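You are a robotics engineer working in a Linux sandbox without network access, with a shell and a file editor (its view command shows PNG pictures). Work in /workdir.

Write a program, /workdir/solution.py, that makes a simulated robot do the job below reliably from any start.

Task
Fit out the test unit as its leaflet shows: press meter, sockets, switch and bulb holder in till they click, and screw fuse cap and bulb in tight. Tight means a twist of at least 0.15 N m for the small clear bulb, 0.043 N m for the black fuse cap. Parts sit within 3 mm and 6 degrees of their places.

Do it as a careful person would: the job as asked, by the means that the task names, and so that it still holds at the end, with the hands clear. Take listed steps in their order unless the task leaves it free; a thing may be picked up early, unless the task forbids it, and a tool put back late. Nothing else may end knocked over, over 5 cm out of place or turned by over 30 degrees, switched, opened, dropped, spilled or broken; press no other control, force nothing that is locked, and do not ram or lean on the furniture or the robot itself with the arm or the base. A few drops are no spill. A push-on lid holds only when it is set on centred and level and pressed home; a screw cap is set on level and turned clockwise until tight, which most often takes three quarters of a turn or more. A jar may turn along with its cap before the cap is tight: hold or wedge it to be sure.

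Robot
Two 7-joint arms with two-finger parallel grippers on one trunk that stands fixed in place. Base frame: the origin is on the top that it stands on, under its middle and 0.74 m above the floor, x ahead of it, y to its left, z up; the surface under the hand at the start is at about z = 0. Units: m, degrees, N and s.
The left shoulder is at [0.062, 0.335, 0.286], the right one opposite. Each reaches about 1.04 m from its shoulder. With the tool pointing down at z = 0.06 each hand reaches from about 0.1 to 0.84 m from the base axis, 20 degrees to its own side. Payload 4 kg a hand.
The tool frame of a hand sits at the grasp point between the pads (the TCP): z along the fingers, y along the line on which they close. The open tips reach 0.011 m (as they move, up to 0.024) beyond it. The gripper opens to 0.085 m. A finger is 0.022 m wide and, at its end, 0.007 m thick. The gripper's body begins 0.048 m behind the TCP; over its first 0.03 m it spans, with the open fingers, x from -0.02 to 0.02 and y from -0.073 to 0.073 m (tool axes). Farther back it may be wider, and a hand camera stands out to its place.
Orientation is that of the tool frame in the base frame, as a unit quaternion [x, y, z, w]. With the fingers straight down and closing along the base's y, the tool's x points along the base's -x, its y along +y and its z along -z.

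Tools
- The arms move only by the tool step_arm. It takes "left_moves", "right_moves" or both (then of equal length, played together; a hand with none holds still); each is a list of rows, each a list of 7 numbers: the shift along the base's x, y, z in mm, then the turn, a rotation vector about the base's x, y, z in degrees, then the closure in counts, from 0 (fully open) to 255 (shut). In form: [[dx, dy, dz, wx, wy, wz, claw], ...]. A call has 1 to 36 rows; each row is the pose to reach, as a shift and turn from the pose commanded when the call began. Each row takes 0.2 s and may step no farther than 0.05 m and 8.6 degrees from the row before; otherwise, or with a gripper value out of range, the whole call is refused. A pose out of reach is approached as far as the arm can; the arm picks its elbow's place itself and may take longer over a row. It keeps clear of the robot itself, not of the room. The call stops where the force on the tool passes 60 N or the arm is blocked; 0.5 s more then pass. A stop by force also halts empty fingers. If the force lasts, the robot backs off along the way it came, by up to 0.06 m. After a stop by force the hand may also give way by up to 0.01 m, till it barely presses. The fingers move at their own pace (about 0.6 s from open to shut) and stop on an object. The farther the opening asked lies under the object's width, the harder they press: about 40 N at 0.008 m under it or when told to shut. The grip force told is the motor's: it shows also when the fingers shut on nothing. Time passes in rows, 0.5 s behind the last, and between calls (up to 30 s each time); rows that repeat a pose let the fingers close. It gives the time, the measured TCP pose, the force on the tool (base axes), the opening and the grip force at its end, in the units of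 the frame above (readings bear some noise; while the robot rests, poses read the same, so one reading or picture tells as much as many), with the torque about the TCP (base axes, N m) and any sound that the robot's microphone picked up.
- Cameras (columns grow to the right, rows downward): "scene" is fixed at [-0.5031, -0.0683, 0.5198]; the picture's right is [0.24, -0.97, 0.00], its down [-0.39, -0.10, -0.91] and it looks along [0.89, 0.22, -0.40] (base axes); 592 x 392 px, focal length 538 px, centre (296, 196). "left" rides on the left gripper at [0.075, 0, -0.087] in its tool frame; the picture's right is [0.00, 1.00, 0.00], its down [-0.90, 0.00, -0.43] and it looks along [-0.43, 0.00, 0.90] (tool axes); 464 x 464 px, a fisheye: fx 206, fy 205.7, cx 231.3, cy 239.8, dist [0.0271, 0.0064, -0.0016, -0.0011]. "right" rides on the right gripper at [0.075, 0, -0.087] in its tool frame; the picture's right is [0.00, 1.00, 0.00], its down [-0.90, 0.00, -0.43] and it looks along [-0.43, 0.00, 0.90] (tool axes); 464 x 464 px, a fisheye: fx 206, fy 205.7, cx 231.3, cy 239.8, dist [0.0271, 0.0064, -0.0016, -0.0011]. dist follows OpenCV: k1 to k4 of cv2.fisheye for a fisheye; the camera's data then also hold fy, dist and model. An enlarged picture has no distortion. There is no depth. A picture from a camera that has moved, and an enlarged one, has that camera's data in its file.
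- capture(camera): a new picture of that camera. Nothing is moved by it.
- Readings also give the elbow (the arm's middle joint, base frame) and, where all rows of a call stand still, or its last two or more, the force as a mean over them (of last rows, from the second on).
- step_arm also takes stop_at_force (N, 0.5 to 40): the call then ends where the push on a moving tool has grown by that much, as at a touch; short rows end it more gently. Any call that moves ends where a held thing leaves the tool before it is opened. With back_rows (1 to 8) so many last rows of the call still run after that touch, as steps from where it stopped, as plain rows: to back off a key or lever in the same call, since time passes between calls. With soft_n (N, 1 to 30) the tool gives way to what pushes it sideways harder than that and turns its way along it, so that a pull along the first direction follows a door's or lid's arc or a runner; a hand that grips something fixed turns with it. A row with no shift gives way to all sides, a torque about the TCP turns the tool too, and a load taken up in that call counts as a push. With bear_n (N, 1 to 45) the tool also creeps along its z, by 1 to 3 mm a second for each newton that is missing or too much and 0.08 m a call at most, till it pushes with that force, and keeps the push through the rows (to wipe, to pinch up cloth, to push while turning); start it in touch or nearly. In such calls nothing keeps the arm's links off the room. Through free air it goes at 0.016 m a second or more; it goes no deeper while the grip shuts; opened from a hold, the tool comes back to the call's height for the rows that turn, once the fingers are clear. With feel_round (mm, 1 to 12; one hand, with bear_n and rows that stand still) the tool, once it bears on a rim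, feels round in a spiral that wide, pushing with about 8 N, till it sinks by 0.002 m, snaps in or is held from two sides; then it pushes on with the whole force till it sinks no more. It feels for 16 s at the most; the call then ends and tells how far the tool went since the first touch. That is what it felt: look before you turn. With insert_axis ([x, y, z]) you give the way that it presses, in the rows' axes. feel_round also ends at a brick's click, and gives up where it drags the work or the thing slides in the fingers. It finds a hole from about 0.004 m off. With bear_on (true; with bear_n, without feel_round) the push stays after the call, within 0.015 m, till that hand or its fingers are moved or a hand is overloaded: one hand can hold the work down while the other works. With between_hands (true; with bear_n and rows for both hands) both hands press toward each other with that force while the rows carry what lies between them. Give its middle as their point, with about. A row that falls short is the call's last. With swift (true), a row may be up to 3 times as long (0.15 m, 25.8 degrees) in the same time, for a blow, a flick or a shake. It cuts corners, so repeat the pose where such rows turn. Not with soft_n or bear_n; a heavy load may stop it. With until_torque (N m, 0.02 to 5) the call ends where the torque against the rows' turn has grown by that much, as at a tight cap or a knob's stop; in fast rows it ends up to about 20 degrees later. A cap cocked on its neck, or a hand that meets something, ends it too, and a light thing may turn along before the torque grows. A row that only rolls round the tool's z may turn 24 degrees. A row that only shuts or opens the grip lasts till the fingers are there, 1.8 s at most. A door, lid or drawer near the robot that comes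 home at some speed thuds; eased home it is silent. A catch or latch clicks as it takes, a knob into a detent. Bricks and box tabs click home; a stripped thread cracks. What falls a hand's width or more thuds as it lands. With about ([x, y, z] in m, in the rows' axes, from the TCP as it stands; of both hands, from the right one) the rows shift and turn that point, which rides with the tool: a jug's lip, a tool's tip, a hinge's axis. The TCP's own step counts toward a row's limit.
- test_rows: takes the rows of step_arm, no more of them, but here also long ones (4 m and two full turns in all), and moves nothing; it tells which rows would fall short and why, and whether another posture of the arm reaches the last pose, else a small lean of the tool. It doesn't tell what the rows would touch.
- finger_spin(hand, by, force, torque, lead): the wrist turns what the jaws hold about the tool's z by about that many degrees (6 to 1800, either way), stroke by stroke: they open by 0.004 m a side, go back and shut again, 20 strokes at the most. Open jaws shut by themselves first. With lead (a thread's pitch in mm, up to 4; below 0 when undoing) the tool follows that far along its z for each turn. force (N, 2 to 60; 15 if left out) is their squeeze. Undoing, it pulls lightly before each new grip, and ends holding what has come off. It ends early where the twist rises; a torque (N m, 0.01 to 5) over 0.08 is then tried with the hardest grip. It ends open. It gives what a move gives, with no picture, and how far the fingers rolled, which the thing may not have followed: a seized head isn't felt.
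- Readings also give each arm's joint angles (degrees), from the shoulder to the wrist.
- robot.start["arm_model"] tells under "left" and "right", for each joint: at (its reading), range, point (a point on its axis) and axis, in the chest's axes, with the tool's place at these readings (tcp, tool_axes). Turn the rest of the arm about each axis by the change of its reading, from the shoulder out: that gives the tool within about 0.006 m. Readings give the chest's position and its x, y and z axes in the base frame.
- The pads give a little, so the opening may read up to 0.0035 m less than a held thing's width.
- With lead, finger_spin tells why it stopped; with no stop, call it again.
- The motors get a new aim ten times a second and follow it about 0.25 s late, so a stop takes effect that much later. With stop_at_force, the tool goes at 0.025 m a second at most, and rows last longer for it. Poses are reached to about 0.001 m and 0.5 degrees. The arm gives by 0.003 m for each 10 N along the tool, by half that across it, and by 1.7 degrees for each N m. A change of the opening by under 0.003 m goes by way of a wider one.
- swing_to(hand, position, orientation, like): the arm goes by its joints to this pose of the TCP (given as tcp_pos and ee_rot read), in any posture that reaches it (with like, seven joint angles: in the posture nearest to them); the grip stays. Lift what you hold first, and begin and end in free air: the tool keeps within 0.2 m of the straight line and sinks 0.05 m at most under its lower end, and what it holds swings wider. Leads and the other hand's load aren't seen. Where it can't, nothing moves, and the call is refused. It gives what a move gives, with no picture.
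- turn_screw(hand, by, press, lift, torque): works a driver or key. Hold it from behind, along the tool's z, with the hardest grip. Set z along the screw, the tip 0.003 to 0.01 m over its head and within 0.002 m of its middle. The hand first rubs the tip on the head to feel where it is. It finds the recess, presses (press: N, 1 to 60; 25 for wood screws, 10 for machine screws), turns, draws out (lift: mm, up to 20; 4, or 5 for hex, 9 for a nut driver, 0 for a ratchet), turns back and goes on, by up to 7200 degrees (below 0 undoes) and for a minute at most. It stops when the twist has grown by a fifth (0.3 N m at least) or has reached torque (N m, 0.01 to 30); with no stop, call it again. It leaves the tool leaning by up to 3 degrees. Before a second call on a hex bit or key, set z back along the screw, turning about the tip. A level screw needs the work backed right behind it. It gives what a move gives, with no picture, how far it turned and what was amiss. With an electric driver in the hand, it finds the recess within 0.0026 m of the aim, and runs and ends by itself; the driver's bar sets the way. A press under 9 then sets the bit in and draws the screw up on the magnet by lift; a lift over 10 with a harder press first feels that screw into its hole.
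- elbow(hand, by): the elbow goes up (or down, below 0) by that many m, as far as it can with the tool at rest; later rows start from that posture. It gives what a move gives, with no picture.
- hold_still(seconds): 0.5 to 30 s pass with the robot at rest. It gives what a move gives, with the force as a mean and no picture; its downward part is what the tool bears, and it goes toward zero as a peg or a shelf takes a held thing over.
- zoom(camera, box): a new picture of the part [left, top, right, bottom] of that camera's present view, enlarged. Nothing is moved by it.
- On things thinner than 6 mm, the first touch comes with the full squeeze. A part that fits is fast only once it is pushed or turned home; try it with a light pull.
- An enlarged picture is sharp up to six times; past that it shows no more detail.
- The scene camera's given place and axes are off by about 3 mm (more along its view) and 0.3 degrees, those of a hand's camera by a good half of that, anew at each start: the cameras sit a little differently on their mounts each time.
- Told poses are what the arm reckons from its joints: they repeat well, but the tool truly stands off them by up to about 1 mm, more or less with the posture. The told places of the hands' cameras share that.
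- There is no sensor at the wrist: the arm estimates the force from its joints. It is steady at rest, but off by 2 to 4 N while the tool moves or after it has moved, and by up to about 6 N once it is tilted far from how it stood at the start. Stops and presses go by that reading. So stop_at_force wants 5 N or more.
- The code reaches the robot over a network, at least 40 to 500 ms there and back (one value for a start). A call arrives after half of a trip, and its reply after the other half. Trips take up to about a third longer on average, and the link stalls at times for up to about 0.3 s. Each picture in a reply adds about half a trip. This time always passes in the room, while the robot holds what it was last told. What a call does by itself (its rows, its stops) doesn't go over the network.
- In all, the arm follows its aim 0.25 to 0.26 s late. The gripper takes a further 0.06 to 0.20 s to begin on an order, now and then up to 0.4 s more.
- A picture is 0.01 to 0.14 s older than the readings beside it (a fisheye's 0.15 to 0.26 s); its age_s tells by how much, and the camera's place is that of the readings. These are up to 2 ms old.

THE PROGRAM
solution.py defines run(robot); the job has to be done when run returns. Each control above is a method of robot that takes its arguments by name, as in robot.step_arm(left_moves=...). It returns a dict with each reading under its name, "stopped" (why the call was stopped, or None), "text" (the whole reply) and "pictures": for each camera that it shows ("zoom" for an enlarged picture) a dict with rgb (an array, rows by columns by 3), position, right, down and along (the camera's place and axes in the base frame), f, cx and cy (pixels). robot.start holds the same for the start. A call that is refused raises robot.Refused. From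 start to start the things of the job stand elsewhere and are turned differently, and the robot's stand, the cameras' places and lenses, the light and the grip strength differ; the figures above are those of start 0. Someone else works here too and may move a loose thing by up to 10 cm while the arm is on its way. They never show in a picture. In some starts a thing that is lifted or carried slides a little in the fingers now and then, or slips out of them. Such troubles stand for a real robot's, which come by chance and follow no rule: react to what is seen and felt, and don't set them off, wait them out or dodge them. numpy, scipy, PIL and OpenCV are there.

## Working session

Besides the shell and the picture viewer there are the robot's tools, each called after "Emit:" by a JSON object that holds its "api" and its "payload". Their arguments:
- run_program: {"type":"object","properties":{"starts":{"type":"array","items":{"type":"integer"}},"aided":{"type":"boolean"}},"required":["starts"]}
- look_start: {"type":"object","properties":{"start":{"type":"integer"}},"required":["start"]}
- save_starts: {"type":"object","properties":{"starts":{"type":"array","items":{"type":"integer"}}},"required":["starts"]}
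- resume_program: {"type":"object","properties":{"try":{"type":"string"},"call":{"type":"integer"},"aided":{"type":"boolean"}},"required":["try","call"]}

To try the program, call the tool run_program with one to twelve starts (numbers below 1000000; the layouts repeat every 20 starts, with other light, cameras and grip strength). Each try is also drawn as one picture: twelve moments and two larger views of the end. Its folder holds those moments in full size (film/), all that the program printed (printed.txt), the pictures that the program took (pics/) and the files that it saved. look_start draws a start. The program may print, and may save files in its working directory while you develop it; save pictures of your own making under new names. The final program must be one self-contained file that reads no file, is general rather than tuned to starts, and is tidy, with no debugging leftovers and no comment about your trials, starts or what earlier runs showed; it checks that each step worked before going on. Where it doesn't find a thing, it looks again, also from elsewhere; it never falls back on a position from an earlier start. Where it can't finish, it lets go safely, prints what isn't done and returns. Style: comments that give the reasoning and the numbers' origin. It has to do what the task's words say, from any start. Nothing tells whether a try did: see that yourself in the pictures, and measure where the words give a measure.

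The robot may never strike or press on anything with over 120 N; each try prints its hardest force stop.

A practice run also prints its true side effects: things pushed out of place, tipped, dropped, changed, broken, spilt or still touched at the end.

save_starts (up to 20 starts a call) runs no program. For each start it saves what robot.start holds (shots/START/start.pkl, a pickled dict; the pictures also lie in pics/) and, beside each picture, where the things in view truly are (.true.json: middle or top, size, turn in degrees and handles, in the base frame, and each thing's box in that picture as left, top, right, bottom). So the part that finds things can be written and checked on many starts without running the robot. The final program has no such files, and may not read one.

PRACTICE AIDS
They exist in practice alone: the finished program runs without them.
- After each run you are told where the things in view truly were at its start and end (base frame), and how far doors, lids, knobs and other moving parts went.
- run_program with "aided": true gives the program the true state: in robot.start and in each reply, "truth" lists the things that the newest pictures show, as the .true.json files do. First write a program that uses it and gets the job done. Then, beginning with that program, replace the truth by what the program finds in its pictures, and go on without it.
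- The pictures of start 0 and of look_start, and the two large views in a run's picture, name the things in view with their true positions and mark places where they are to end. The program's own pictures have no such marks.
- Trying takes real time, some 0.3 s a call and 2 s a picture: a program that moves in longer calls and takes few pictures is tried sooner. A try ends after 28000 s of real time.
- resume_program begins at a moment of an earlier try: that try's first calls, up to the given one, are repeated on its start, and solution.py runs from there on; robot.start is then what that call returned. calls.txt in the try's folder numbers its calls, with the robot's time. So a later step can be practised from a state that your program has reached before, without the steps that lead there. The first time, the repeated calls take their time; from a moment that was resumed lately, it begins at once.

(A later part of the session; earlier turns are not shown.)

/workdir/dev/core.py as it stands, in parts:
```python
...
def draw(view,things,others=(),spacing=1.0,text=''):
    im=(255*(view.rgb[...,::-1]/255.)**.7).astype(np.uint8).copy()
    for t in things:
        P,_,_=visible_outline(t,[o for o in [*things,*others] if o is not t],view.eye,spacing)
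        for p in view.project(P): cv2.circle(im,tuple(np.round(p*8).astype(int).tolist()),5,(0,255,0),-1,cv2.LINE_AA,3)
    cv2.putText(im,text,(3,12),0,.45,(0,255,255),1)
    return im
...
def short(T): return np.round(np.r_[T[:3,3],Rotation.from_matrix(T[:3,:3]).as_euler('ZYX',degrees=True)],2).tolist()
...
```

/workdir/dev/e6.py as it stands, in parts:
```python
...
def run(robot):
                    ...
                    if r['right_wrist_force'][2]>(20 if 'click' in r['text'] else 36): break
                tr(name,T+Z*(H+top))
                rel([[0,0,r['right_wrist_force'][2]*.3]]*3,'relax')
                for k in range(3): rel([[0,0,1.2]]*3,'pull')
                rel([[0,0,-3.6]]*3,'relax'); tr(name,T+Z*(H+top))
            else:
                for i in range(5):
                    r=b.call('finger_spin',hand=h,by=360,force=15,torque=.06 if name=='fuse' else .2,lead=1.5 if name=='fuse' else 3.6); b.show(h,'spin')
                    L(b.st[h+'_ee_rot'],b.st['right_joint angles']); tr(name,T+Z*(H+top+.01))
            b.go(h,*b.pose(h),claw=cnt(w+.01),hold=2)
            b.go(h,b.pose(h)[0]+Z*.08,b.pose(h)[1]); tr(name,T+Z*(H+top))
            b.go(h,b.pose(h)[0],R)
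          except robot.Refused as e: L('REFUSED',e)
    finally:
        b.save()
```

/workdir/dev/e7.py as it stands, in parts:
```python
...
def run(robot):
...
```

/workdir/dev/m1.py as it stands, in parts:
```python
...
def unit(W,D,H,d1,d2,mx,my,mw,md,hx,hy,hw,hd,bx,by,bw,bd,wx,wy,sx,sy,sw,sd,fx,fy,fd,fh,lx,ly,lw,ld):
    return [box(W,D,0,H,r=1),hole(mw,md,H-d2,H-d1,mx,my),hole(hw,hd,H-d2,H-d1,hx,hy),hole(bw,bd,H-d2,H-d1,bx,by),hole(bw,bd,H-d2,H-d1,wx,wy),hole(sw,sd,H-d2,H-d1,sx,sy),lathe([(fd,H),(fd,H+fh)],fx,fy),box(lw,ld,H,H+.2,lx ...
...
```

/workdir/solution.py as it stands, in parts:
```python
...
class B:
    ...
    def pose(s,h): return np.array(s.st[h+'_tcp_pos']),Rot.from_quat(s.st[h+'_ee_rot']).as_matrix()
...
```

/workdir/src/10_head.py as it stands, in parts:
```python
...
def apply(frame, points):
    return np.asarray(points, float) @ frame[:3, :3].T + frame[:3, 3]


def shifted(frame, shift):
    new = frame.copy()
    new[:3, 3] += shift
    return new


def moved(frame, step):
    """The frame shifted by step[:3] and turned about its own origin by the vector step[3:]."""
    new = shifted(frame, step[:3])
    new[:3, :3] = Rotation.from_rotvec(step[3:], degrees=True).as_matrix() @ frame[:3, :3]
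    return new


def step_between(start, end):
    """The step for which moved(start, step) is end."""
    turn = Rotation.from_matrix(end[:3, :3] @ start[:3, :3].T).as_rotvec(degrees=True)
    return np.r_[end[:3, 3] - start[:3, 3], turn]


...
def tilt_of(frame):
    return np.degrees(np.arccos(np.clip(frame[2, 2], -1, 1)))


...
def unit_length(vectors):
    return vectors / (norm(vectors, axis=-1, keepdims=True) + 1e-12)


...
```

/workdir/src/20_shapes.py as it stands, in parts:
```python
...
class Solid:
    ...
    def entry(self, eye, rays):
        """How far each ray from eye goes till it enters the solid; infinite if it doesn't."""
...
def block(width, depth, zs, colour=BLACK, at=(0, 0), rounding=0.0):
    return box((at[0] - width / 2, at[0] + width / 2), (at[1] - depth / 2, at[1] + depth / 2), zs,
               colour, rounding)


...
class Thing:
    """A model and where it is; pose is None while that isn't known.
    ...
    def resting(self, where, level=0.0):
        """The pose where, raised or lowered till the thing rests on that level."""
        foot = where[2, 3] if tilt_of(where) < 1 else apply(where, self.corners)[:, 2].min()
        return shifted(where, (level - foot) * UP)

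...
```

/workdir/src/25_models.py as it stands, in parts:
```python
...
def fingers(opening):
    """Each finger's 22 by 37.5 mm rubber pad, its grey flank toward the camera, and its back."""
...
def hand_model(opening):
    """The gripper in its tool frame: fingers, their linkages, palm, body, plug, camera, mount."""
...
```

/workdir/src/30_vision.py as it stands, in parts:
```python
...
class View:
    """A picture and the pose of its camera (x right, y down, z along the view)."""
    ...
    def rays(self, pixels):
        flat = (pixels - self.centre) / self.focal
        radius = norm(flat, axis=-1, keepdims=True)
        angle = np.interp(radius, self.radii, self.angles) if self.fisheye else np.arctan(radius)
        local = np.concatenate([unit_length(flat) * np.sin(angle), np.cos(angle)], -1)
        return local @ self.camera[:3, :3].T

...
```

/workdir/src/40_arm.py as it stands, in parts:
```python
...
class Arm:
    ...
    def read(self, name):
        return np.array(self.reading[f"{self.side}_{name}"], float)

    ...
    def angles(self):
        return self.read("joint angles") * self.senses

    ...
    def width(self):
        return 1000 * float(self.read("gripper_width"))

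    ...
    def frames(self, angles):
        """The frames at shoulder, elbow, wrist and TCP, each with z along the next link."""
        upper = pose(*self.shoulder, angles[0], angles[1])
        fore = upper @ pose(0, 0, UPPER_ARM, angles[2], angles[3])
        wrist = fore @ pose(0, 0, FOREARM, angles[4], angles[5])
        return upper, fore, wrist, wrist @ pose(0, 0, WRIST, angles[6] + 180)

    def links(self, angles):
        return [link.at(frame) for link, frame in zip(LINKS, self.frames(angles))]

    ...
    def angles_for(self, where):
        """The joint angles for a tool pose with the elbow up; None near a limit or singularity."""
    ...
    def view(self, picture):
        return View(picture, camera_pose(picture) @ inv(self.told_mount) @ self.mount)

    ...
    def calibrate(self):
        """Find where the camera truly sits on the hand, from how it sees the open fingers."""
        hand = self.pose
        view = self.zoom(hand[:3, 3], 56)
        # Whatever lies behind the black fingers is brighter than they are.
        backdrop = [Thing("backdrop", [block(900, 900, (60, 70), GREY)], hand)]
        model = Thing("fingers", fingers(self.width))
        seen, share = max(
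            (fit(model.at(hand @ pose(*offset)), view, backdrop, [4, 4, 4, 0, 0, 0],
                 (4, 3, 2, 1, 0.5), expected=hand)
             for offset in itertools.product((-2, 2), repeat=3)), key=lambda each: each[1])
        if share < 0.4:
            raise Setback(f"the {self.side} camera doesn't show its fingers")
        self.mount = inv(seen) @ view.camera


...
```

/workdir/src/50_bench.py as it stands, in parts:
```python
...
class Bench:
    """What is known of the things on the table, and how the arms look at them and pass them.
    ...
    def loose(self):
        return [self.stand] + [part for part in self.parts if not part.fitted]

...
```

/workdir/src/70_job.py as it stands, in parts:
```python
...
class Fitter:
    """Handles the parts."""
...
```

```bash
cd /workdir && cat src/60_plan.py src/70_job.py
```

```text
# --------------------------------------------------------------------------------------- planning

# hold: the tool's pose in the part's frame. square: whether the pads lie flat on its sides.
Grasp = namedtuple("Grasp", "hold width opening square cost")
# where: the part's pose. host: the thing in whose hole that is, if any. hover: the tool's pose in
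# free air from which it gets there in a straight line.
Place = namedtuple("Place", "where host hover cost")
Move = namedtuple("Move", "part arm grasp source target")


def grasps(part, leans):
    """Ways to take hold of a part as it lies, with the fingers closing level, plainest first."""
    lying = 45 < tilt_of(part.pose) < 135
    boxlike = len(part.handles[0].corners) == 8
    heading = heading_of(part.pose[:3, 2 if lying else 0])
    options = []
    for turn, lean, offset, play, spare in itertools.product(
            range(0, 360, 15), leans, (0, -5, 5, -9, 9), (11, 6), (False, True)):
        square = turn % (180 if lying else 90 if boxlike else 15) == 0
        cost = abs(lean) / 15 + (offset / 4) ** 2 + 2 * (play < 10) + 4 * spare + 6 * (not square)
        options.append((cost, turn, lean, offset, play, spare, square))
    for cost, turn, lean, offset, play, spare, square in sorted(options):
        handle = part.handles[spare]
        frame = pose(*apply(part.pose, handle.centre), heading + turn)
        across = apply(inv(frame) @ part.pose, handle.corners)[:, 1]
        width = np.ptp(across) + 2 * handle.rounding
        # A leaning hand pivots on its pads' lower corner, so that they reach no deeper.
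        pivot = frame @ pose(0, (across.min() + across.max()) / 2, PAD_CORNER - part.bite, 0, lean)
        hand = pivot @ DOWNWARD @ pose(offset - np.sign(lean) * (11 - PAD_CORNER), 0,
                                       PAD_CORNER - np.interp(width, OPENINGS, TIPS))
        if abs(offset - np.sign(lean) * (11 - PAD_CORNER)) < 10 and width + play < OPENINGS[-1]:
            yield Grasp(inv(part.pose) @ hand, width, round(width + play), square, cost)


class Planner:
    """Chooses the next move that brings a part nearer to being fitted."""

    def __init__(self, bench):
        self.bench = bench

    def access(self, arm, part, grasp, host=None, margin=2.0):
        """How an arm gets to and from a grasp on a part at part.pose, as a Place; None if it can't."""
        bench, where = self.bench, part.pose @ grasp.hold
        angles = arm.angles_for(where)
        if angles is None or abs(angles[6]) > 135:
            return None
        hand, held = hand_model(grasp.opening), part.at(inv(grasp.hold))
        others = bench.things(part, bench.table)
        # The fingers may come down on a host as the part ends its way into the hole.
        end = shifted(where, 7 * UP) if host else where
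        if hand.at(where).gap([bench.table, part], 2) < 1.5:
            return None
        at_end = bench.clearance(arm, end, [hand], others)
        for way in [UP] if host else [UP, -where[:3, 2]]:
            least = at_end
            for distance in range(15, 166, 15):
                if least < margin:
                    break
                hover = shifted(where, distance * way)
                least = min(least, bench.clearance(arm, hover, [hand], others))
                if distance > 40 and bench.clearance(
                        arm, hover, [hand, held], bench.things(part) + [part]) >= FREE:
                    return Place(part.pose, host, hover, strain(angles) + 12 / least)
        return None

    def moves(self, part, choices, targets, margin):
        bench = self.bench
        for grasp in choices:
            # A part that is held askew may turn in the fingers: it can only be set down as it was.
            fitting = [(where, host) for where, host in targets
                       if abs((where @ grasp.hold)[2, 1]) < 0.15 and (where @ grasp.hold)[2, 2] < -0.47
                       and (grasp.square or not host and where[2, :3] @ part.pose[2, :3] > 0.99)]
            for arm in sorted(bench.arms, key=lambda arm: arm is not bench.arm) if fitting else ():
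                source = self.access(arm, part, grasp, margin=margin)
                if source:
                    target = self.setdown(arm, part, grasp, fitting)
                    if target:
                        yield Move(part, arm, grasp, source, target)

    def setdown(self, arm, part, grasp, targets):
        """The easiest of the targets, pairs of a pose and a host, to put a held part at."""
        def awkwardness(target):
            angles = arm.angles_for(target[0] @ grasp.hold)
            return np.inf if angles is None else strain(angles)

        for where, host in sorted(targets, key=awkwardness)[:20]:
            place = self.access(arm, part.at(where), grasp, host)
            if place:
                return place
        return None

    def best(self, moves, among):
        def cost(move):
            return (move.grasp.cost + move.source.cost + move.target.cost
                    + 1.5 * (move.arm is not self.bench.arm))

        return min(itertools.islice(moves, among), key=cost, default=None)

    def spots(self, part):
        """A few well spread points of the table with room all round, near the middle of it."""
        bench = self.bench
        points = np.array(list(itertools.product(range(60, 620, 15), range(-400, 520, 15), [10.0])))
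        room = 20 - bench.past_edge(points)
        for thing in bench.things(part, bench.table):
            for solid in thing.solids:
                room = np.minimum(room, solid.distance(apply(inv(thing.pose), points)))
        reach = [abs(norm(points[:, :2] - arm.shoulder[:2], axis=1) - 450) for arm in bench.arms]
        merit = np.minimum(room, 75) - 0.1 * np.min(reach, 0) - 0.03 * np.max(reach, 0)
        merit[(room < part.radius + 10) | (np.min(reach, 0) > 170)] = -np.inf
        for _ in range(4):
            if np.isfinite(merit.max()):
                spot = points[merit.argmax()]
                merit[norm(points - spot, axis=1) < 70] = -np.inf
                yield spot

    def on_table(self, part, attitudes):
        return [(part.resting(pose(*spot, yaw) @ attitude @ pose(*-part.centre)), None)
                for spot in self.spots(part) for attitude in attitudes for yaw in range(0, 360, 30)]

    def upright_places(self, part):
        """Lists of targets at which a part can wait upright, the safer list first."""
        stand = self.bench.stand
        if part.nest is not None and stand.pose is not None:
            yield [(stand.pose @ part.nest @ pose(yaw=yaw), stand) for yaw in range(0, 360, 15)]
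        yield self.on_table(part, [np.eye(4)])

    def direct(self, part):
        """The best move straight to the part's seat, with the hand along the part's axis."""
        unit = self.bench.unit
        above = part.thread.turns * part.thread.pitch if part.thread else 0
        targets = [(unit.pose @ part.seat @ pose(z=above, yaw=yaw), unit)
                   for yaw in range(0, 360, part.repeat)]
        # What is screwed in must be held on the axis about which the hand turns.
        choices = [grasp for grasp in grasps(part, [0])
                   if grasp.cost < 4 and (not part.thread or norm(grasp.hold[:2, 3]) < 2)]
        if tilt_of(part.pose) > 10:
            return None
        return self.best(self.moves(part, choices, targets, 2.5), 24)

    def aside(self, part, targets):
        """The best move to one of some targets, by any grasp, with a wide margin if possible."""
        for margin in (5, 1.5):
            move = self.best(self.moves(part, grasps(part, range(-60, 61, 10)), targets, margin), 8)
            if move:
                return move
        return None

    def stand_up(self, part):
        return next(filter(None, (self.aside(part, each) for each in self.upright_places(part))), None)

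    def turn_over(self, part):
        """A move that lays a fallen part where, and so that, it can be stood up next."""
        present = shifted(part.pose, -part.pose[:3, 3])
        sides = [pose(pitch=tilt) @ pose(yaw=spin + half) for tilt, spin in part.fallen
                 for half in (0, 180) if tilt < 135]
        targets = self.on_table(part, sides if tilt_of(part.pose) > 135 else [present])
        return (self.aside(part, [(where, host) for where, host in targets
                                  if self.can_be_raised(part.at(where))])
                or self.aside(part, self.on_table(part, [present])))

    def can_be_raised(self, part):
        """Whether a hand can lean far enough toward the top of a part that lies on its side."""
        choices = [grasp for grasp in itertools.islice(grasps(part, (-50, 50)), 4)
                   if grasp.hold[2, 2] < 0]
        return any(self.access(arm, part, grasp, margin=8)
                   for arm in self.bench.arms for grasp in choices)

    def next_move(self, part):
        """A move of the part itself; None if it is hemmed in."""
        move = self.direct(part) or self.stand_up(part)
        return move or (self.turn_over(part) if tilt_of(part.pose) > 10 else None)


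# ---------------------------------------------------------------------------------------- the job

TOUCH = 7  # N; the force reading wanders by up to 4 N while the arm moves
PRESS = 18  # N; the catches give at about 10 N, and parts slide in the grip from 22 N on
TRIES = 12  # moves and setbacks allowed for each part


class Fitter:
    """Handles the parts."""

    def __init__(self, bench):
        self.bench, self.planner = bench, Planner(bench)

    def fetch(self, move):
        """Pick a part up, looking again at each stage: it may be moved while the hand nears."""
        bench, (part, arm, grasp, source, _) = self.bench, move
        bench.use(arm)
        if arm.width > grasp.opening:
            arm.set_opening(grasp.opening)
        bench.travel(source.hover)
        arm.set_opening(grasp.opening)
        lift = source.hover[:3, 3] - (source.where @ grasp.hold)[:3, 3]
        try:
            for stage in range(3):
                if not bench.refine(part) or norm(step_between(source.where, part.pose)[:3]) > 8:
                    part.pose = None
                    raise Setback("it is no longer where it was seen")
                goal = part.pose @ grasp.hold
                if stage and norm(step_between(arm.pose, goal)[:3]) < 1:
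                    break
                if not arm.line(goal, 5, stop_at_force=TOUCH):
                    raise Setback("the hand didn't get down to it")
            # Glass gets about two thirds of the full squeeze, which comes 8 mm under the width.
            arm.set_opening(grasp.width - 6.5 if part.solids[0].colour == GLASS else 0)
            if arm.width < 10 or grasp.square and abs(arm.width - grasp.width + 0.5) > 3:
                part.pose = None
                raise Setback("the fingers didn't close on it")
            # The closing fingers centre it between them.
            held = inv(arm.pose) @ part.pose
            arm.held, part.pose = part.at(shifted(held, [0, inv(grasp.hold)[1, 3] - held[1, 3], 0])), None
        finally:
            if not arm.held:
                arm.set_opening(grasp.opening)
            arm.line(shifted(arm.pose, lift), 10)

    def still_held(self):
        """Whether the part is still in the hand: without it, the fingers shut as far as asked."""
        arm = self.bench.arm
        if arm.held and arm.width < np.interp(-arm.closure, np.negative(COUNTS), OPENINGS) + 2:
            arm.held = None
        return bool(arm.held)

    def measure_held(self):
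        """See how the part sits in the fingers. Between the pads it can slide and swivel."""
        bench, arm = self.bench, self.bench.arm
        hand, held = arm.pose, arm.held.at(arm.pose @ arm.held.pose)
        view, known = arm.zoom(held.middle, held.radius + 8), bench.scenery()
        axes = np.kron(np.eye(2), hand[:3, :3])
        firm = fit(held, view, known, axes * [1, 1, 0.7, 0.3, 0.7, 1.5], (2, 1.5, 0.8, 0.5))
        slid = [fit(held.at(hand @ pose(x, 0, z) @ arm.held.pose), view, known,
                    axes * [8, 1, 8, 0.5, 12, 1.5], (5, 4, 3, 2, 1.5, 0.8, 0.5), held.pose)
                for x, z in ((0, 0), (-6, 0), (6, 0), (0, 8))]
        where, share = max(slid, key=lambda each: each[1])
        if firm[1] > share - 0.03 and norm(step_between(firm[0], where) / [1, 1, 1, 2, 2, 2]) < 2.5:
            where, share = firm
        if share < 0.35:
            raise Setback("it can't be made out in the hand")
        arm.held = held.at(inv(hand) @ where)

    def bring(self, place):
        """Carry the held part over a place. Gives the tool pose that puts it there."""
        bench, arm, where, host = self.bench, self.bench.arm, place.where, place.host
        if self.still_held():
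            bench.travel(place.hover)
        if not self.still_held():
            raise Setback("it slipped out of the fingers")
        if host:
            self.measure_held()
            within = inv(host.pose) @ where
            if not bench.refine(host, (host.middle + arm.held.at(where).middle) / 2, 80):
                raise Setback(f"the {host.name} can't be made out")
            where = host.pose @ within
        return where @ inv(arm.held.pose)

    def lower_into(self, goal, depth):
        """Lower the held part into a hole, in which it is that deep when the tool is at goal."""
        arm = self.bench.arm

        def entered():
            return arm.pose[2, 3] - goal[2, 3] < depth - 5

        # The arm stops short of its aim by much the same each time, so the second step is exact.
        for above in (depth + 9, depth + 4):
            if not arm.line(shifted(goal, above * UP), 10):
                raise Setback("the hand didn't get to the hole")
        arm.line(shifted(goal, -3 * UP), 1.5, stop_at_force=TOUCH)
        if not entered():
            arm.follow([arm.pose] * 4, bear_n=8, feel_round=3, insert_axis=[0, 0, -1])
        if not entered():
            raise Setback("it didn't go into its hole")

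    def press_home(self, goal):
        """Press the part in till it clicks. If no click is heard, a light pull tells."""
        arm = self.bench.arm
        clicked = "snap" in arm.reading["text"]
        for _ in range(2):
            arm.line(shifted(arm.pose, -18 * UP), 1.0, stop_at_force=PRESS)
            clicked |= "snap" in arm.reading["text"]
            if clicked:
                return
        pressed = arm.pose
        arm.line(shifted(pressed, 7 * UP), 0.7, stop_at_force=TOUCH)
        if pressed[2, 3] - goal[2, 3] > 2 or arm.pose[2, 3] - pressed[2, 3] > 1.5:
            raise Setback("it didn't click in")

    def screw_home(self, thread):
        """Turn the part till the twist is reached, and once more to see that it stays so."""
        arm, total = self.bench.arm, 0.0
        for _ in range(6):
            text = arm.act("finger_spin", hand=arm.side, by=360 * (thread.turns + 1), force=15,
                           torque=thread.torque, lead=thread.pitch)["text"]
            rolled = float(re.search(r"rolled: (-?[\d.]+)", text)[1])
            total += rolled
            if "torque asked" in text and rolled < 15 and total > 360 * (thread.turns - 0.5):
                return
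        raise Setback("it didn't come tight")

    def let_go(self, part, grasp, place):
        arm = self.bench.arm
        arm.set_opening(grasp.opening)
        arm.held, part.pose = None, place.where
        arm.line(shifted(arm.pose, place.hover[:3, 3] - (place.where @ grasp.hold)[:3, 3]), 10)

    def set_down(self, part, grasp, place):
        arm, goal = self.bench.arm, self.bring(place)
        if place.host:
            self.lower_into(goal, STAND_TOP - part.nest[2, 3])
        else:
            arm.line(shifted(goal, 12 * UP), 10)
            arm.line(shifted(goal, -4 * UP), 1.0, stop_at_force=TOUCH)
        self.let_go(part, grasp, place)

    def install(self, part, grasp, place):
        bench, arm, goal = self.bench, self.bench.arm, self.bring(place)
        slid = step_between(grasp.hold, inv(arm.held.pose))
        aside, askew = (2, 3) if part.thread else (7, 8)
        if norm(slid[:2]) > aside or not -2 < slid[2] < 5 or norm(slid[3:5]) > askew:
            raise Setback("it has slid in the fingers")
        self.lower_into(goal, (bench.unit.pose @ part.seat)[2, 3] + part.rim - place.where[2, 3])
        if part.thread:
            arm.held = None
            try:
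                self.screw_home(part.thread)
            finally:
                self.let_go(part, grasp, place)
        else:
            self.press_home(goal)
            self.let_go(part, grasp, place)
        self.check(part)

    def check(self, part):
        """See that a part sits in its seat, well within the task's 3 mm and 6 degrees."""
        bench = self.bench
        part.pose = bench.unit.pose @ part.seat
        bench.refine(bench.unit, (bench.unit.middle + part.middle) / 2, 80)
        part.pose = seat = bench.unit.pose @ part.seat
        if not bench.refine(part, turn=2):
            part.pose = None
            raise Setback("it doesn't show in its seat")
        off = step_between(seat, part.pose)
        if norm(off[:3]) > 2.5 or norm(off[3:]) > 5:
            raise Setback("it doesn't sit right")
        part.pose, part.fitted = seat, True

    def carry_out(self, move):
        """Make a move. If it fails with the part in the hand, the part is set down safely."""
        part, arm, grasp, source, target = move
        try:
            self.fetch(move)
            (self.install if target.host is self.bench.unit else self.set_down)(part, grasp, target)
        finally:
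            if self.still_held():
                arm.line(shifted(arm.pose, max(0, target.hover[2, 3] - arm.pose[2, 3]) * UP), 5)
                grasp = grasp._replace(hold=inv(arm.held.pose))
                places = [self.planner.setdown(arm, part, grasp, targets)
                          for targets in self.planner.upright_places(part)]
                for place in filter(None, places + [source]):
                    try:
                        self.set_down(part, grasp, place)
                        break
                    except Setback:
                        if not self.still_held():
                            break
                        arm.line(shifted(arm.pose, 30 * UP), 5)

    def advance(self, part):
        """Make one move with a part, or with a neighbour that hems it in."""
        bench = self.bench
        bench.inspect(part)
        move = self.planner.next_move(part)
        neighbours = [other for other in bench.parts if other is not part and not other.fitted
                      and other.pose is not None and part.gap([other], 60) < 60]
        for other in sorted(neighbours, key=lambda other: part.gap([other], 60)):
            move = move or self.planner.stand_up(other) or self.planner.turn_over(other)
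        if not move:
            raise Setback("no hand can get at it")
        self.carry_out(move)

    def fit(self, part):
        for _ in range(TRIES):
            try:
                self.advance(part)
            except Setback as setback:
                print(f"{part.name}: {setback}")
            if part.fitted:
                return
        raise Setback(f"the {part.name} could not be fitted")


def run(robot):
    bench = Bench(robot)
    try:
        bench.get_ready()
        for part in bench.parts:
            Fitter(bench).fit(part)
    except Setback as setback:
        print(f"Stopping: {setback}")
    try:
        bench.withdraw()
    except Setback as setback:
        print(f"The hand stays where it is: {setback}")
    undone = [part.name for part in bench.parts if not part.fitted]
    print("Not fitted: " + ", ".join(undone) if undone else "All parts are fitted.")
```

```bash
cd /workdir && cat dev/core.py dev/lst.py dev/mont.py && cat dev/mini.py && ls runs && ls runs/011*/ && nproc && free -g
```

```text
import glob,pickle,sys
for _f in sorted(glob.glob('/workdir/src/[1-8]*.py')): exec(compile(open(_f).read(),_f,'exec'))
def told(c):
    T=np.eye(4); T[:3,3]=np.array(c['position'])*1000; T[:3,:3]=Rotation.from_matrix(np.stack([c['right'],c['down'],c['along']],1)).as_matrix(); return T
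def mkview(c,mount=(0,)*6): return View(c,told(c)@moved(np.eye(4),np.array(mount,float)))
def tcp(c):
    T=np.eye(4); T[:3,3]=c['p']*1000; T[:3,:3]=c['R']; return T
def draw(view,things,others=(),spacing=1.0,text=''):
    im=(255*(view.rgb[...,::-1]/255.)**.7).astype(np.uint8).copy()
    for t in things:
        P,_,_=visible_outline(t,[o for o in [*things,*others] if o is not t],view.eye,spacing)
        for p in view.project(P): cv2.circle(im,tuple(np.round(p*8).astype(int).tolist()),5,(0,255,0),-1,cv2.LINE_AA,3)
    cv2.putText(im,text,(3,12),0,.45,(0,255,255),1)
    return im
def grid(ims,n,out='/workdir/view/a.png',sc=1):
    ims=[cv2.resize(i,None,fx=sc,fy=sc,interpolation=cv2.INTER_AREA) for i in ims]
    while len(ims)%n: ims.append(ims[0]*0)
    cv2.imwrite(out,np.vstack([np.hstack(ims[i:i+n]) for i in range(0,len(ims),n)]))
def short(T): return np.round(np.r_[T[:3,3],Rotation.from_matrix(T[:3,:3]).as_euler('ZYX',degrees=True)],2).tolist()
np.set_printoptions(suppress=True,linewidth=200,precision=2)
import json,pickle,numpy as np,cv2
for s in range(20):
    T={}
    for c in ('scene','right','left'):
        for t in json.load(open(f'shots/{s}/pics/000_{c}.true.json'))['things']:
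            T.setdefault(t['name'],t).setdefault('cams',[]).append(c[0])
    d=pickle.load(open(f'shots/{s}/start.pkl','rb'))
    print('== start',s,d['left_tcp_pos'],d['right_tcp_pos'],d['left_ee_rot'],d['right_ee_rot'],d['pictures']['scene']['position'],d['chest position'])
    for n,t in T.items(): print('   ',f'{n:22s}',t['centre'],t['size'],t['yaw'],t['tilt'],t['foot_top_z'],''.join(t['cams']),[k for k in t if k not in('name','centre','size','yaw','tilt','foot_top_z','cams','box')])
for c in ('scene','right','left'):
  for k in range(0,20,10):
    ims=[]
    for s in range(k,k+10):
        im=cv2.imread(f'shots/{s}/pics/000_{c}.png'); cv2.putText(im,str(s),(5,25),0,0.8,(0,255,255),2); ims.append(im)
    ims+= [ims[0]*0]*2
    n=3 if c=='scene' else 4
    cv2.imwrite(f'view/all_{c}_{k}.png',np.vstack([np.hstack(ims[i:i+n]) for i in range(0,12,n)]))
import sys,cv2,numpy as np,os
# mont.py out ncols scale files...
out,n,sc=sys.argv[1],int(sys.argv[2]),float(sys.argv[3])
ims=[]
for f in sys.argv[4:]:
    im=cv2.imread(f)
    if sc!=1: im=cv2.resize(im,None,fx=sc,fy=sc,interpolation=cv2.INTER_AREA if sc<1 else cv2.INTER_CUBIC)
    cv2.putText(im,os.path.basename(f)[:-4],(3,12),0,0.4,(0,255,255),1); ims.append(im)
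H=max(i.shape[0] for i in ims);W=max(i.shape[1] for i in ims)
ims=[np.pad(i,((0,H-i.shape[0]),(0,W-i.shape[1]),(0,0))) for i in ims]
while len(ims)%n: ims.append(ims[0]*0)
cv2.imwrite(out,np.vstack([np.hstack(ims[i:i+n]) for i in range(0,len(ims),n)]))
import numpy as np, pickle, cv2, time
from scipy.spatial.transform import Rotation as Rot
DOWN=np.array([[-1.,0,0],[0,1,0],[0,0,-1]])
def Rz(d): return Rot.from_euler('z',d,degrees=True).as_matrix()
def Ry(d): return Rot.from_euler('y',d,degrees=True).as_matrix()
def Rx(d): return Rot.from_euler('x',d,degrees=True).as_matrix()
def project(c,P):
    d=np.asarray(P,float)-c['position']
    x,y,z=d@c['right'],d@c['down'],d@c['along']
    if c.get('model')=='fisheye':
        r=np.hypot(x,y)+1e-12; t=np.arctan2(r,z); k=c['dist']
        td=t*(1+k[0]*t**2+k[1]*t**4+k[2]*t**6+k[3]*t**8)
        return np.stack([c['cx']+c['f']*td*x/r,c['cy']+c['fy']*td*y/r],-1)
    return np.stack([c['cx']+c['f']*x/z,c['cy']+c.get('fy',c['f'])*y/z],-1)
class B:
    def __init__(s,robot):
        s.r=robot; s.st=dict(robot.start); s.claw={'left':0,'right':0}; s.shots=[]; s.n=0
        s.cam={}
        for h in ('left','right'):
            c=robot.start['pictures'].get(h) or s.call('capture',camera=h)['pictures'][h]; p,R=s.pose(h)
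            s.cam[h]=dict(c,position=R.T@(c['position']-p),right=R.T@c['right'],down=R.T@c['down'],along=R.T@c['along'])
    def call(s,name,**k):
        r=getattr(s.r,name)(**k); s.n+=1
        if 'left_tcp_pos' in r: s.st=r
        return r
    def pose(s,h): return np.array(s.st[h+'_tcp_pos']),Rot.from_quat(s.st[h+'_ee_rot']).as_matrix()
    def show(s,h,tag=''):
        r=s.st
        known=('time_s','left_','right_','chest')
        extra=[l for l in r['text'].split('\n') if not l.startswith(known)]
        print(s.n,tag,r['time_s'],r[h+'_tcp_pos'],'F',r[h+'_wrist_force'],'M',r[h+'_moment'],'w',r[h+'_gripper_width'],r[h+'_gripper_force'],[e for e in extra if 'joints allow' not in e],file=open('log.txt','a'))
    def go(s,h,p,R=None,claw=None,step=0.04,hold=0,**k):
        p0,R0=s.pose(h); R=R0 if R is None else R
        if claw is not None: s.claw[h]=claw
        d=np.array(p)-p0; w=Rot.from_matrix(R@R0.T).as_rotvec(degrees=True)
        n=max(1,int(np.ceil(max(np.linalg.norm(d)/step,np.linalg.norm(w)/8))))
        rows=[[*map(float,d*1000*i/n),*map(float,w*i/n),s.claw[h]] for i in range(1,n+1)]
        rows+=[rows[-1]]*hold
        r=s.call('step_arm',**{h+'_moves':rows},**k)
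        p1,R1=s.pose(h)
        s.show(h,'go err %s %.2f'%(np.round((p1-p)*1000,1),np.degrees(Rot.from_matrix(R@R1.T).magnitude())))
        return r
    def zoom(s,h,P,half,tag=''):
        p,R=s.pose(h); uv=project(s.cam[h],R.T@(np.array(P)-p))
        dist=np.linalg.norm(R.T@(np.array(P)-p)-s.cam[h]['position']); k=max(206*np.arctan(half/dist),36)
        box=[int(np.clip(v,0,464)) for v in (uv[0]-k,uv[1]-k,uv[0]+k,uv[1]+k)]
        r=s.call('zoom',camera=h,box=box)
        s.shots.append(dict(r['pictures']['zoom'],tag=tag,hand=h,p=p,R=R,n=s.n,box=box,truth=r.get('truth'),w=s.st[h+'_gripper_width']))
    def cap(s,h,tag=''):
        r=s.call('capture',camera=h); p,R=s.pose(h if h!='scene' else 'left')
        s.shots.append(dict(r['pictures'][h],tag=tag,hand=h,p=p,R=R,n=s.n,truth=r.get('truth')))
    def szoom(s,P,half,tag=''):
        c=getattr(s,'sc',None) or s.r.start['pictures'].get('scene') or s.call('capture',camera='scene')['pictures']['scene']; s.sc=c
        uv=project(c,P); k=c['f']*half/np.linalg.norm(np.array(P)-c['position'])
        r=s.call('zoom',camera='scene',box=[int(max(0,uv[0]-1.5*k)),int(max(0,uv[1]-k)),int(min(592,uv[0]+1.5*k)),int(min(392,uv[1]+k))])
        s.shots.append(dict(r['pictures']['zoom'],tag=tag,hand='scene',n=s.n,truth=r.get('truth'),st={k:v for k,v in s.st.items() if k!='pictures'}))
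    def save(s): pickle.dump(s.shots,open('shots.pkl','wb'))
SH={'left':np.array([0.06,0.33,0.2858]),'right':np.array([0.06,-0.33,0.2858])}
SIGN={'left':np.array([-1,1,1,1,1,1,1]),'right':np.array([1,1,-1,1,-1,1,-1])}
L1,L2,L3=0.4208,0.3144,0.3095
def fk(h,q):
    q=np.array(q)*SIGN[h]
    R=Rz(q[0])@Ry(q[1]); p=SH[h]+R[:,2]*L1
    R=R@Rz(q[2])@Ry(q[3]); p=p+R[:,2]*L2
    R=R@Rz(q[4])@Ry(q[5])@Rz(q[6]+180); return p+R[:,2]*L3,R
def ik(h,p,R):
    d=p-R[:,2]*L3-SH[h]; n=np.linalg.norm(d)
    az=np.degrees(np.arctan2(d[1],d[0]))
    j4=np.degrees(np.arccos(np.clip((n*n-L1*L1-L2*L2)/(2*L1*L2),-1,1)))
    j2=np.degrees(np.arccos(d[2]/n)-np.arccos(np.clip((n*n+L1*L1-L2*L2)/(2*L1*n),-1,1)))
    e=Rot.from_matrix((Rz(az)@Ry(j2+j4)).T@R@Rz(180)).as_euler('ZYZ',degrees=True)
    return np.array([az,j2,0,j4,*e])*SIGN[h]
def swing(b,h,p,R):
    p=np.array(p,float); q=ik(h,p,R)
    try:
        b.call('swing_to',hand=h,position=[float(v) for v in p],orientation=[float(v) for v in Rot.from_matrix(R).as_quat()],like=[float(v) for v in q])
        b.show(h,'swing want %s'%np.round(q,0)); return True
    except b.r.Refused as e:
        print('refused',np.round(q),e); return False
002_start14
003_start9
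004_start11
005_start11
005_start14
005_start7
006_start9
007_start11
008_start5
009_start11
010_start11
011_start11
calls.txt
film
film.png
log.txt
pics
printed.txt
solution.py
2
               total        used        free      shared  buff/cache   available
Mem:               3           0           3           0           0           3
Swap:              0           0           0
```

View /workdir/start0/pics/000_scene.png

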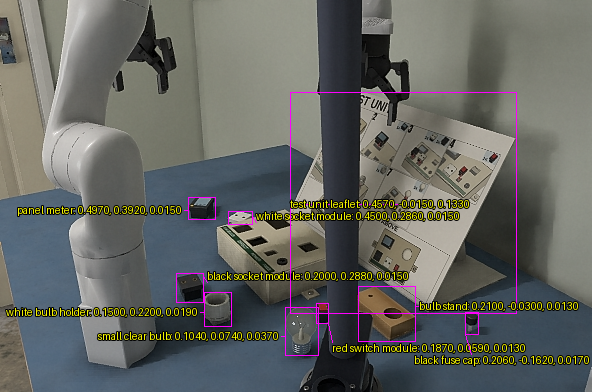

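```bash
cd /workdir && cat > dev/build.sh <<'EOF'
#!/bin/bash
# build.sh [extra files...]: concatenates the sources (and dev extras) into solution.py
cd /workdir && cat src/[1-8]*.py "$@" > solution.py && python -c "import ast;ast.parse(open('solution.py').read())" && wc -l solution.py
EOF
chmod +x dev/build.sh
python - <<'EOF'
import re
s=open('/workdir/dev/core.py').read()
s=s.replace("def draw(view,things,others=(),spacing=1.0,text='')","def draw(view,things,others=(),text='')").replace(",view.eye,spacing)",",view.eye)")
s+='''
import json,time
NAMES={'panel meter':'meter','black socket module':'black socket','white socket module':'white socket','red switch module':'switch','black fuse cap':'fuse cap','white bulb holder':'bulb holder','small clear bulb':'bulb','bulb stand':'stand','test unit leaflet':'leaflet'}
def truth_of(s):
    T={}
    for c in ('scene','right','left'):
        for t in json.load(open(f'/workdir/shots/{s%20}/pics/000_{c}.true.json'))['things']:
            if t['name'] in NAMES: T[NAMES[t['name']]]=t
    if s%20==14: T['bulb holder']=dict(centre=[-.061,-.146,.019],yaw=0,tilt=0)
    return T
class Still:
    class Refused(Exception): pass
    def __init__(s,start): s.start=pickle.load(open(f'/workdir/shots/{start}/start.pkl','rb'))
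def true_bench(s):
    b=Bench(Still(s%20)); T=truth_of(s)
    for t in b.loose():
        d=T[t.name]; c=1000*np.array(d['centre'])
        t.pose=t.resting(pose(*c,d['yaw'],d['tilt'])@pose(*-t.centre))
    b.unit.pose=b.stand.pose@pose(-225,-60)
    d=T['leaflet']; c=1000*np.array(d['centre']); b.leaflet.pose=pose(*c[:2],0,d['yaw'])@pose(y=-96)
    rear=apply(inv(b.unit.pose)@b.leaflet.pose,b.leaflet.corners)[:,1].max(); b.wall.pose=b.unit.pose@pose(y=rear)
    return b
'''
open('/workdir/dev/core.py','w').write(s)
EOF
cat > /tmp/t1.py <<'EOF'
exec(open('/workdir/dev/core.py').read())
for s in range(20):
    b=true_bench(s)
    out=[]
    for a in b.arms:
        f=a.frames(a.angles)
        e=step_between(f[-1],a.pose)
        q=a.angles_for(a.pose)
        out+=[a.side,a.angles.round(0),'fk err',norm(e[:3]).round(1),norm(e[3:]).round(1),'ik',None if q is None else q.round(0)]
    print(s,*out)
    if s<3:
        a=b.arms[0]; print(short(a.frames(a.ready)[-1]),short(a.frames(a.parked)[-1]), short(a.mount))
EOF
python /tmp/t1.py
```

```text
0 right [  49.   25.   -0.   80.    0.   75. -131.] fk err 1.8 0.2 ik [  49.   25.    0.   80.    0.   75. -131.] left [ -20.   19.   55.   94.  -16.   75. -142.] fk err 11.1 0.1 ik [  21.   15.    0.   93.   -0.   73. -159.]
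[348.19, 13.45, 330.42, 50.0, 0.0, 180.0] [219.16, -140.32, 876.23, 50.0, -65.0, 180.0] [74.9, 1.17, -86.9, 90.1, -0.07, -25.5]
1 right [  -1.   22.   42.   85.  -15.   78. -138.] fk err 8.9 0.1 ik [  28.   17.    0.   86.   -0.   77. -152.] left [-120.  -34.   70.  102.   32.   91.  127.] fk err 14.4 0.1 ik None
[348.19, 13.45, 330.42, 50.0, 0.0, 180.0] [219.16, -140.32, 876.23, 50.0, -65.0, 180.0] [73.9, -0.8, -86.8, 90.01, -0.0, -25.47]
2 right [  41.   18.    4.   81.   -1.   81. -135.] fk err 1.7 0.1 ik [  44.   18.    0.   81.   -0.   81. -136.] left [ -13.   14.   45.   97.  -10.   74. -146.] fk err 10.0 0.1 ik [  22.   12.    0.   96.   -0.   72. -158.]
[348.19, 13.45, 330.42, 50.0, 0.0, 180.0] [219.16, -140.32, 876.23, 50.0, -65.0, 180.0] [76.2, 0.35, -87.1, 90.01, 0.04, -25.5]
3 right [  49.   23.    0.   66.   -0.   90. -131.] fk err 1.0 0.1 ik [  49.   23.    0.   67.    0.   90. -131.] left [  -1.    8.   32.   93.   -4.   80. -149.] fk err 7.2 0.1 ik [  26.    8.    0.   92.   -0.   80. -154.]
4 right [  27.   12.   16.   84.   -3.   84. -138.] fk err 3.7 0.0 ik [  39.   12.    0.   84.   -0.   84. -141.] left [ 41.  23. -60.  97.  21.  72. 155.] fk err 12.7 0.1 ik [ -3.  13.   0.  99.   0.  68. 177.]
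5 right [  46.   20.   -1.   74.    0.   86. -134.] fk err 2.1 0.1 ik [  46.   20.    0.   74.    0.   86. -134.] left [   1.   27.   37.   85.  -16.   74. -141.] fk err 8.1 0.1 ik [  24.   24.    0.   84.   -0.   72. -156.]
6 right [  44.   20.    2.   82.   -1.   78. -134.] fk err 1.3 0.1 ik [  45.   20.    0.   82.   -0.   78. -135.] left [ -18.   19.   34.   88.  -11.   76. -163.] fk err 7.4 0.1 ik [   6.   18.    0.   87.   -0.   75. -174.]
7 right [  51.   27.   -0.   77.   -0.   76. -129.] fk err 1.5 0.1 ik [  51.   27.    0.   77.   -0.   76. -129.] left [  12.   13.   28.   90.   -6.   78. -139.] fk err 6.1 0.0 ik [  34.   13.    0.   90.    0.   78. -146.]
8 right [  48.   23.    0.   79.   -0.   78. -132.] fk err 1.8 0.0 ik [  48.   23.    0.   79.   -0.   78. -132.] left [   1.   26.   39.   85.  -16.   75. -139.] fk err 8.7 0.0 ik [  26.   23.    0.   84.   -0.   73. -154.]
9 right [  34.   16.    9.   90.   -3.   74. -136.] fk err 1.8 0.1 ik [  42.   16.    0.   90.   -0.   74. -138.] left [-118.  -41.   76.   98.   40.   93.  136.] fk err 15.2 0.0 ik [   3.    7.    0.   96.   -0.   76. -177.]
10 right [  49.   23.   -1.   79.    1.   78. -132.] fk err 1.8 0.1 ik [  48.   23.    0.   79.    0.   78. -132.] left [ -20.   14.   50.   94.  -11.   77. -148.] fk err 10.8 0.1 ik [  20.   11.    0.   93.   -0.   76. -161.]
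11 right [  12.   25.   29.   85.  -12.   73. -138.] fk err 6.3 0.1 ik [  32.   22.    0.   86.   -0.   72. -148.] left [-119.  -35.   69.  102.   32.   91.  127.] fk err 13.7 0.1 ik None
12 right [  38.   18.    7.   88.   -2.   74. -135.] fk err 2.1 0.0 ik [  43.   18.    0.   88.   -0.   74. -137.] left [ -25.   16.   58.   88.  -14.   84. -147.] fk err 11.7 0.1 ik [  18.   12.    0.   86.   -0.   81. -162.]
13 right [  48.   22.   -0.   73.    0.   85. -132.] fk err 1.4 0.1 ik [  48.   22.    0.   73.    0.   85. -132.] left [ -18.   16.   43.   81.  -11.   87. -155.] fk err 9.0 0.1 ik [  13.   14.    0.   80.    0.   86. -167.]
14 right [   4.   23.   35.   88.  -14.   74. -139.] fk err 7.9 0.1 ik [  29.   19.    0.   89.   -0.   72. -151.] left [ 36.  42. -89.  86.  42.  92. 130.] fk err 17.3 0.1 ik [-10.  16.   0.  87.   0.  77. 170.]
15 right [ -13.   18.   49.   84.  -13.   84. -144.] fk err 10.7 0.1 ik [  23.   12.    0.   85.    0.   83. -157.] left [  7.  14. -37.  91.   9.  78. 149.] fk err 8.2 0.1 ik [-22.  11.   0.  92.   0.  77. 158.]
16 right [  42.   21.    4.   90.   -1.   70. -134.] fk err 1.3 0.1 ik [  44.   20.    0.   90.   -0.   69. -136.] left [  -4.   19.   31.   82.  -10.   82. -153.] fk err 6.6 0.1 ik [  17.   18.    0.   81.   -0.   81. -163.]
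17 right [  -9.   20.   46.   92.  -15.   74. -141.] fk err 9.3 0.0 ik [  24.   14.    0.   93.   -0.   72. -156.] left [ 38.  33. -75.  91.  32.  81. 141.] fk err 15.2 0.1 ik [ -8.  15.   0.  92.   0.  72. 172.]
18 right [  48.   22.   -1.   78.    0.   81. -133.] fk err 1.8 0.1 ik [  47.   22.    0.   77.   -0.   81. -133.] left [ -33.   11.   64.  100.  -10.   75. -147.] fk err 12.9 0.1 ik [  20.    7.    0.   99.   -0.   74. -160.]
19 right [ -25.   18.   58.   97.  -16.   74. -144.] fk err 12.5 0.1 ik [  19.   10.    0.   98.    0.   72. -161.] left [-13.   9. -26.  87.   4.  85. 140.] fk err 6.0 0.1 ik [-36.   7.   0.  88.   0.  85. 144.]
```

```bash
cd /workdir && cat > dev/fake.py <<'EOF'
# kinematic stand-in robot with flat-colour rendering: catches program errors and planning gaps offline
exec(open('/workdir/dev/core.py').read())
class Fake:
    class Refused(Exception): pass
    def __init__(s,start):
        s.w=true_bench(start); s.t=0; s.n=0; s.pics=0; s.log=[]
        s.arm={a.side:a for a in s.w.arms}
        s.pose={k:a.pose for k,a in s.arm.items()}; s.q={k:a.angles for k,a in s.arm.items()}
        s.width={k:85.3 for k in s.arm}; s.held={k:None for k in s.arm}
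        s.start=dict(s.reply(),pictures=s.w.arms[0].robot.start['pictures'])
        s.w.table=Thing('table',[box((-900,900),(-600,900),(-40,0),TABLE)],s.w.unit.pose)
        s.least=99
    def reply(s,text='',stopped=None):
        r=dict(text=text,stopped=stopped,pictures={},time_s=s.t); s.n+=1
        for k,a in s.arm.items():
            r[k+'_tcp_pos']=s.pose[k][:3,3]/1000; r[k+'_ee_rot']=Rotation.from_matrix(s.pose[k][:3,:3]).as_quat()
            r[k+'_joint angles']=s.q[k]*a.senses; r[k+'_gripper_width']=s.width[k]/1000; r[k+'_wrist_force']=[0,0,0]; r[k+'_gripper_force']=30.*bool(s.held[k])
        return r
    def put(s,k,P):
        s.pose[k]=P; q=s.arm[k].angles_for(P)
        if q is not None: s.q[k]=q
        if s.held[k]: s.held[k][0].pose=P@s.held[k][1]
    def floor(s,p):
        for host,seat,up in ((s.w.unit,p.seat,p.thread.turns*p.thread.pitch if p.thread else 0),(s.w.stand,p.nest,0)):
            if seat is not None and norm((host.pose@seat)[:2,3]-p.pose[:2,3])<1.5: return p.pose[2,3]-seat[2,3]-up,host
        if p.gap([s.w.unit,s.w.stand],1)<0: return -.1,None
        return apply(p.pose,p.corners)[:,2].min() if tilt_of(p.pose)>1 else p.pose[2,3],None
    def step_arm(s,left_moves=None,right_moves=None,**o):
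        k='left' if left_moves else 'right'; rows=np.array(left_moves or right_moves,float); P0=s.pose[k]
        d=np.diff(np.vstack([np.zeros(7),rows]),axis=0)
        if len(rows)>36 or norm(d[:,:3],axis=1).max()>50 or norm(d[:,3:6],axis=1).max()>11: raise s.Refused('rows')
        s.t+=.8
        for r in rows:
            s.t+=.2; s.put(k,moved(P0,r[:6])); w=np.interp(-r[6],np.negative(COUNTS),OPENINGS); h=s.held[k]
            if h and w>s.width[k]: s.held[k]=h=None
            if not h and w<s.width[k]-.5:
                for x in np.arange(s.width[k],w,-.5):
                    F=Thing('f',fingers(x),s.pose[k]); hit=[p for p in s.w.parts if F.gap([p],1)<=0]
                    if hit: s.held[k]=h=(hit[0],inv(s.pose[k])@hit[0].pose); s.width[k]=x; break
            if not h: s.width[k]=w
            g=hand_model(round(s.width[k])).at(s.pose[k])
            for t in s.w.things(*([h[0]] if h else [])):
                x=g.gap([t],5); s.least=min(s.least,x)
                if x<0: print('   COLLISION',k,t.name,round(x,1)); return s.reply(stopped='force')
            if h and 'stop_at_force' in o and r[2]<0:
                f,host=s.floor(h[0])
                if f<=0: s.put(k,shifted(s.pose[k],-f*UP)); return s.reply('heard: snap' if host is s.w.unit and not h[0].thread else '','touch')
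        return s.reply()
    def swing_to(s,hand,position,orientation,like=None):
        q=np.array(like)*s.arm[hand].senses; s.t+=abs(q-s.q[hand]).max()/20
        s.put(hand,moved(np.eye(4),np.r_[1000*np.array(position),Rotation.from_quat(orientation).as_rotvec(degrees=True)])); s.q[hand]=q
        return s.reply()
    def elbow(s,**k): return s.reply()
    def hold_still(s,**k): return s.reply()
    def finger_spin(s,hand,**k):
        h=s.held[hand]; n=0
        if h:
            n=360*h[0].thread.turns; s.put(hand,shifted(s.pose[hand],-UP*n/360*h[0].thread.pitch)); s.held[hand]=None; s.width[hand]+=8; s.t+=n/12
        return s.reply(f'fingers rolled: {n}\nstopped: the twist at the wrist rose to the torque asked for','torque')
    def shoot(s,k,pic,C):
        s.pics+=1; s.t+=.5
        pic=dict(pic,position=C[:3,3]/1000,right=C[:3,0],down=C[:3,1],along=C[:3,2],rgb=np.zeros((464,464,3)))
        v=View(pic,C); rays=v.rays(np.stack(np.meshgrid(*[np.arange(464.)]*2),-1).reshape(-1,2))
        things=s.w.things()+[hand_model(round(s.width[j])).at(s.pose[j]) for j in s.arm]+[l for j in s.arm for l in s.arm[j].links(s.q[j])]
        best=np.full(len(rays),np.inf,np.float32); rgb=np.full((len(rays),3),90.)
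        for t in things:
            e,r=apply(inv(t.pose),v.eye),rays@t.pose[:3,:3]
            c=t.centre-e; sub=np.flatnonzero(c@c-(r@c)**2<t.radius**2)
            for so in t.solids if len(sub) else ():
                d=so.entry(e,r[sub]); m=d<best[sub]; best[sub[m]]=d[m]; rgb[sub[m]]=so.colour
        pic['rgb']=(255*cv2.GaussianBlur((rgb.reshape(464,464,3)/255)**2.2,(0,0),.9)**(1/2.2)+np.random.normal(0,1.5,(464,464,3))).clip(0,255).astype(np.uint8)
        return pic
    def capture(s,camera):
        a=s.arm[camera]; return dict(pictures={camera:s.shoot(camera,a.lens,s.pose[camera]@a.mount)})
    def zoom(s,camera,box):
        a=s.arm[camera]; v=View(a.lens,s.pose[camera]@a.mount); b=np.array(box,float).reshape(2,2)
        z=v.rays(b.mean(0)); x=unit_length(np.cross(v.camera[:3,1],z)); C=v.camera.copy(); C[:3,:3]=np.c_[x,np.cross(z,x),z]
        return dict(pictures=dict(zoom=s.shoot(camera,dict(f=232/np.tan((b[1,0]-b[0,0])/2/206),cx=232,cy=232),C)))
if __name__=='__main__':
    _co=Fitter.carry_out
    def co(self,m):
        print('  ',m.part.name,m.arm.side,'->',m.target.host.name if m.target.host else 'table','grasp',round(m.grasp.cost,1),round(m.grasp.width),'src',round(m.source.cost,1),'tgt',round(m.target.cost,1),'t',round(R.t),'cpu',round(time.process_time()-t0),flush=True); _co(self,m)
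    Fitter.carry_out=co
    for s in map(int,sys.argv[1:]):
        print('== start',s); t0=time.process_time(); R=Fake(s); run(R); print('   calls',R.n,'pics',R.pics,'time',round(R.t),'cpu',round(time.process_time()-t0),'least gap',round(R.least,1))
EOF
export OMP_NUM_THREADS=1 OPENBLAS_NUM_THREADS=1; timeout 550 python dev/fake.py 0 2>&1 | tail -30
```

```text
== start 0
Stopping: the left camera doesn't show its fingers
Not fitted: meter, black socket, white socket, switch, fuse cap, bulb holder, bulb
   calls 4 pics 1 time 8 cpu 1 least gap 5
```

```bash
cd /workdir && python - <<'EOF'
s=open('src/40_arm.py').read()
s=s.replace('''        # Whatever lies behind the black fingers is brighter than they are.
        backdrop = [Thing("backdrop", [block(900, 900, (60, 70), GREY)], hand)]''','''        # Behind the black fingers lies blue table or something light: pale blue stands for both.
        backdrop = [Thing("backdrop", [block(900, 900, (60, 70), PALE_BLUE)], hand)]''')
open('src/40_arm.py','w').write(s)
EOF
sed -i 's/DISPLAY/PALE_BLUE/g' src/*.py
export OMP_NUM_THREADS=1 OPENBLAS_NUM_THREADS=1; timeout 550 python dev/fake.py 0 2>&1 | tail -30
```

```text
== start 0
Stopping: the test unit and its leaflet were not found
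Not fitted: meter, black socket, white socket, switch, fuse cap, bulb holder, bulb
   calls 9 pics 10 time 30 cpu 12 least gap 5
```

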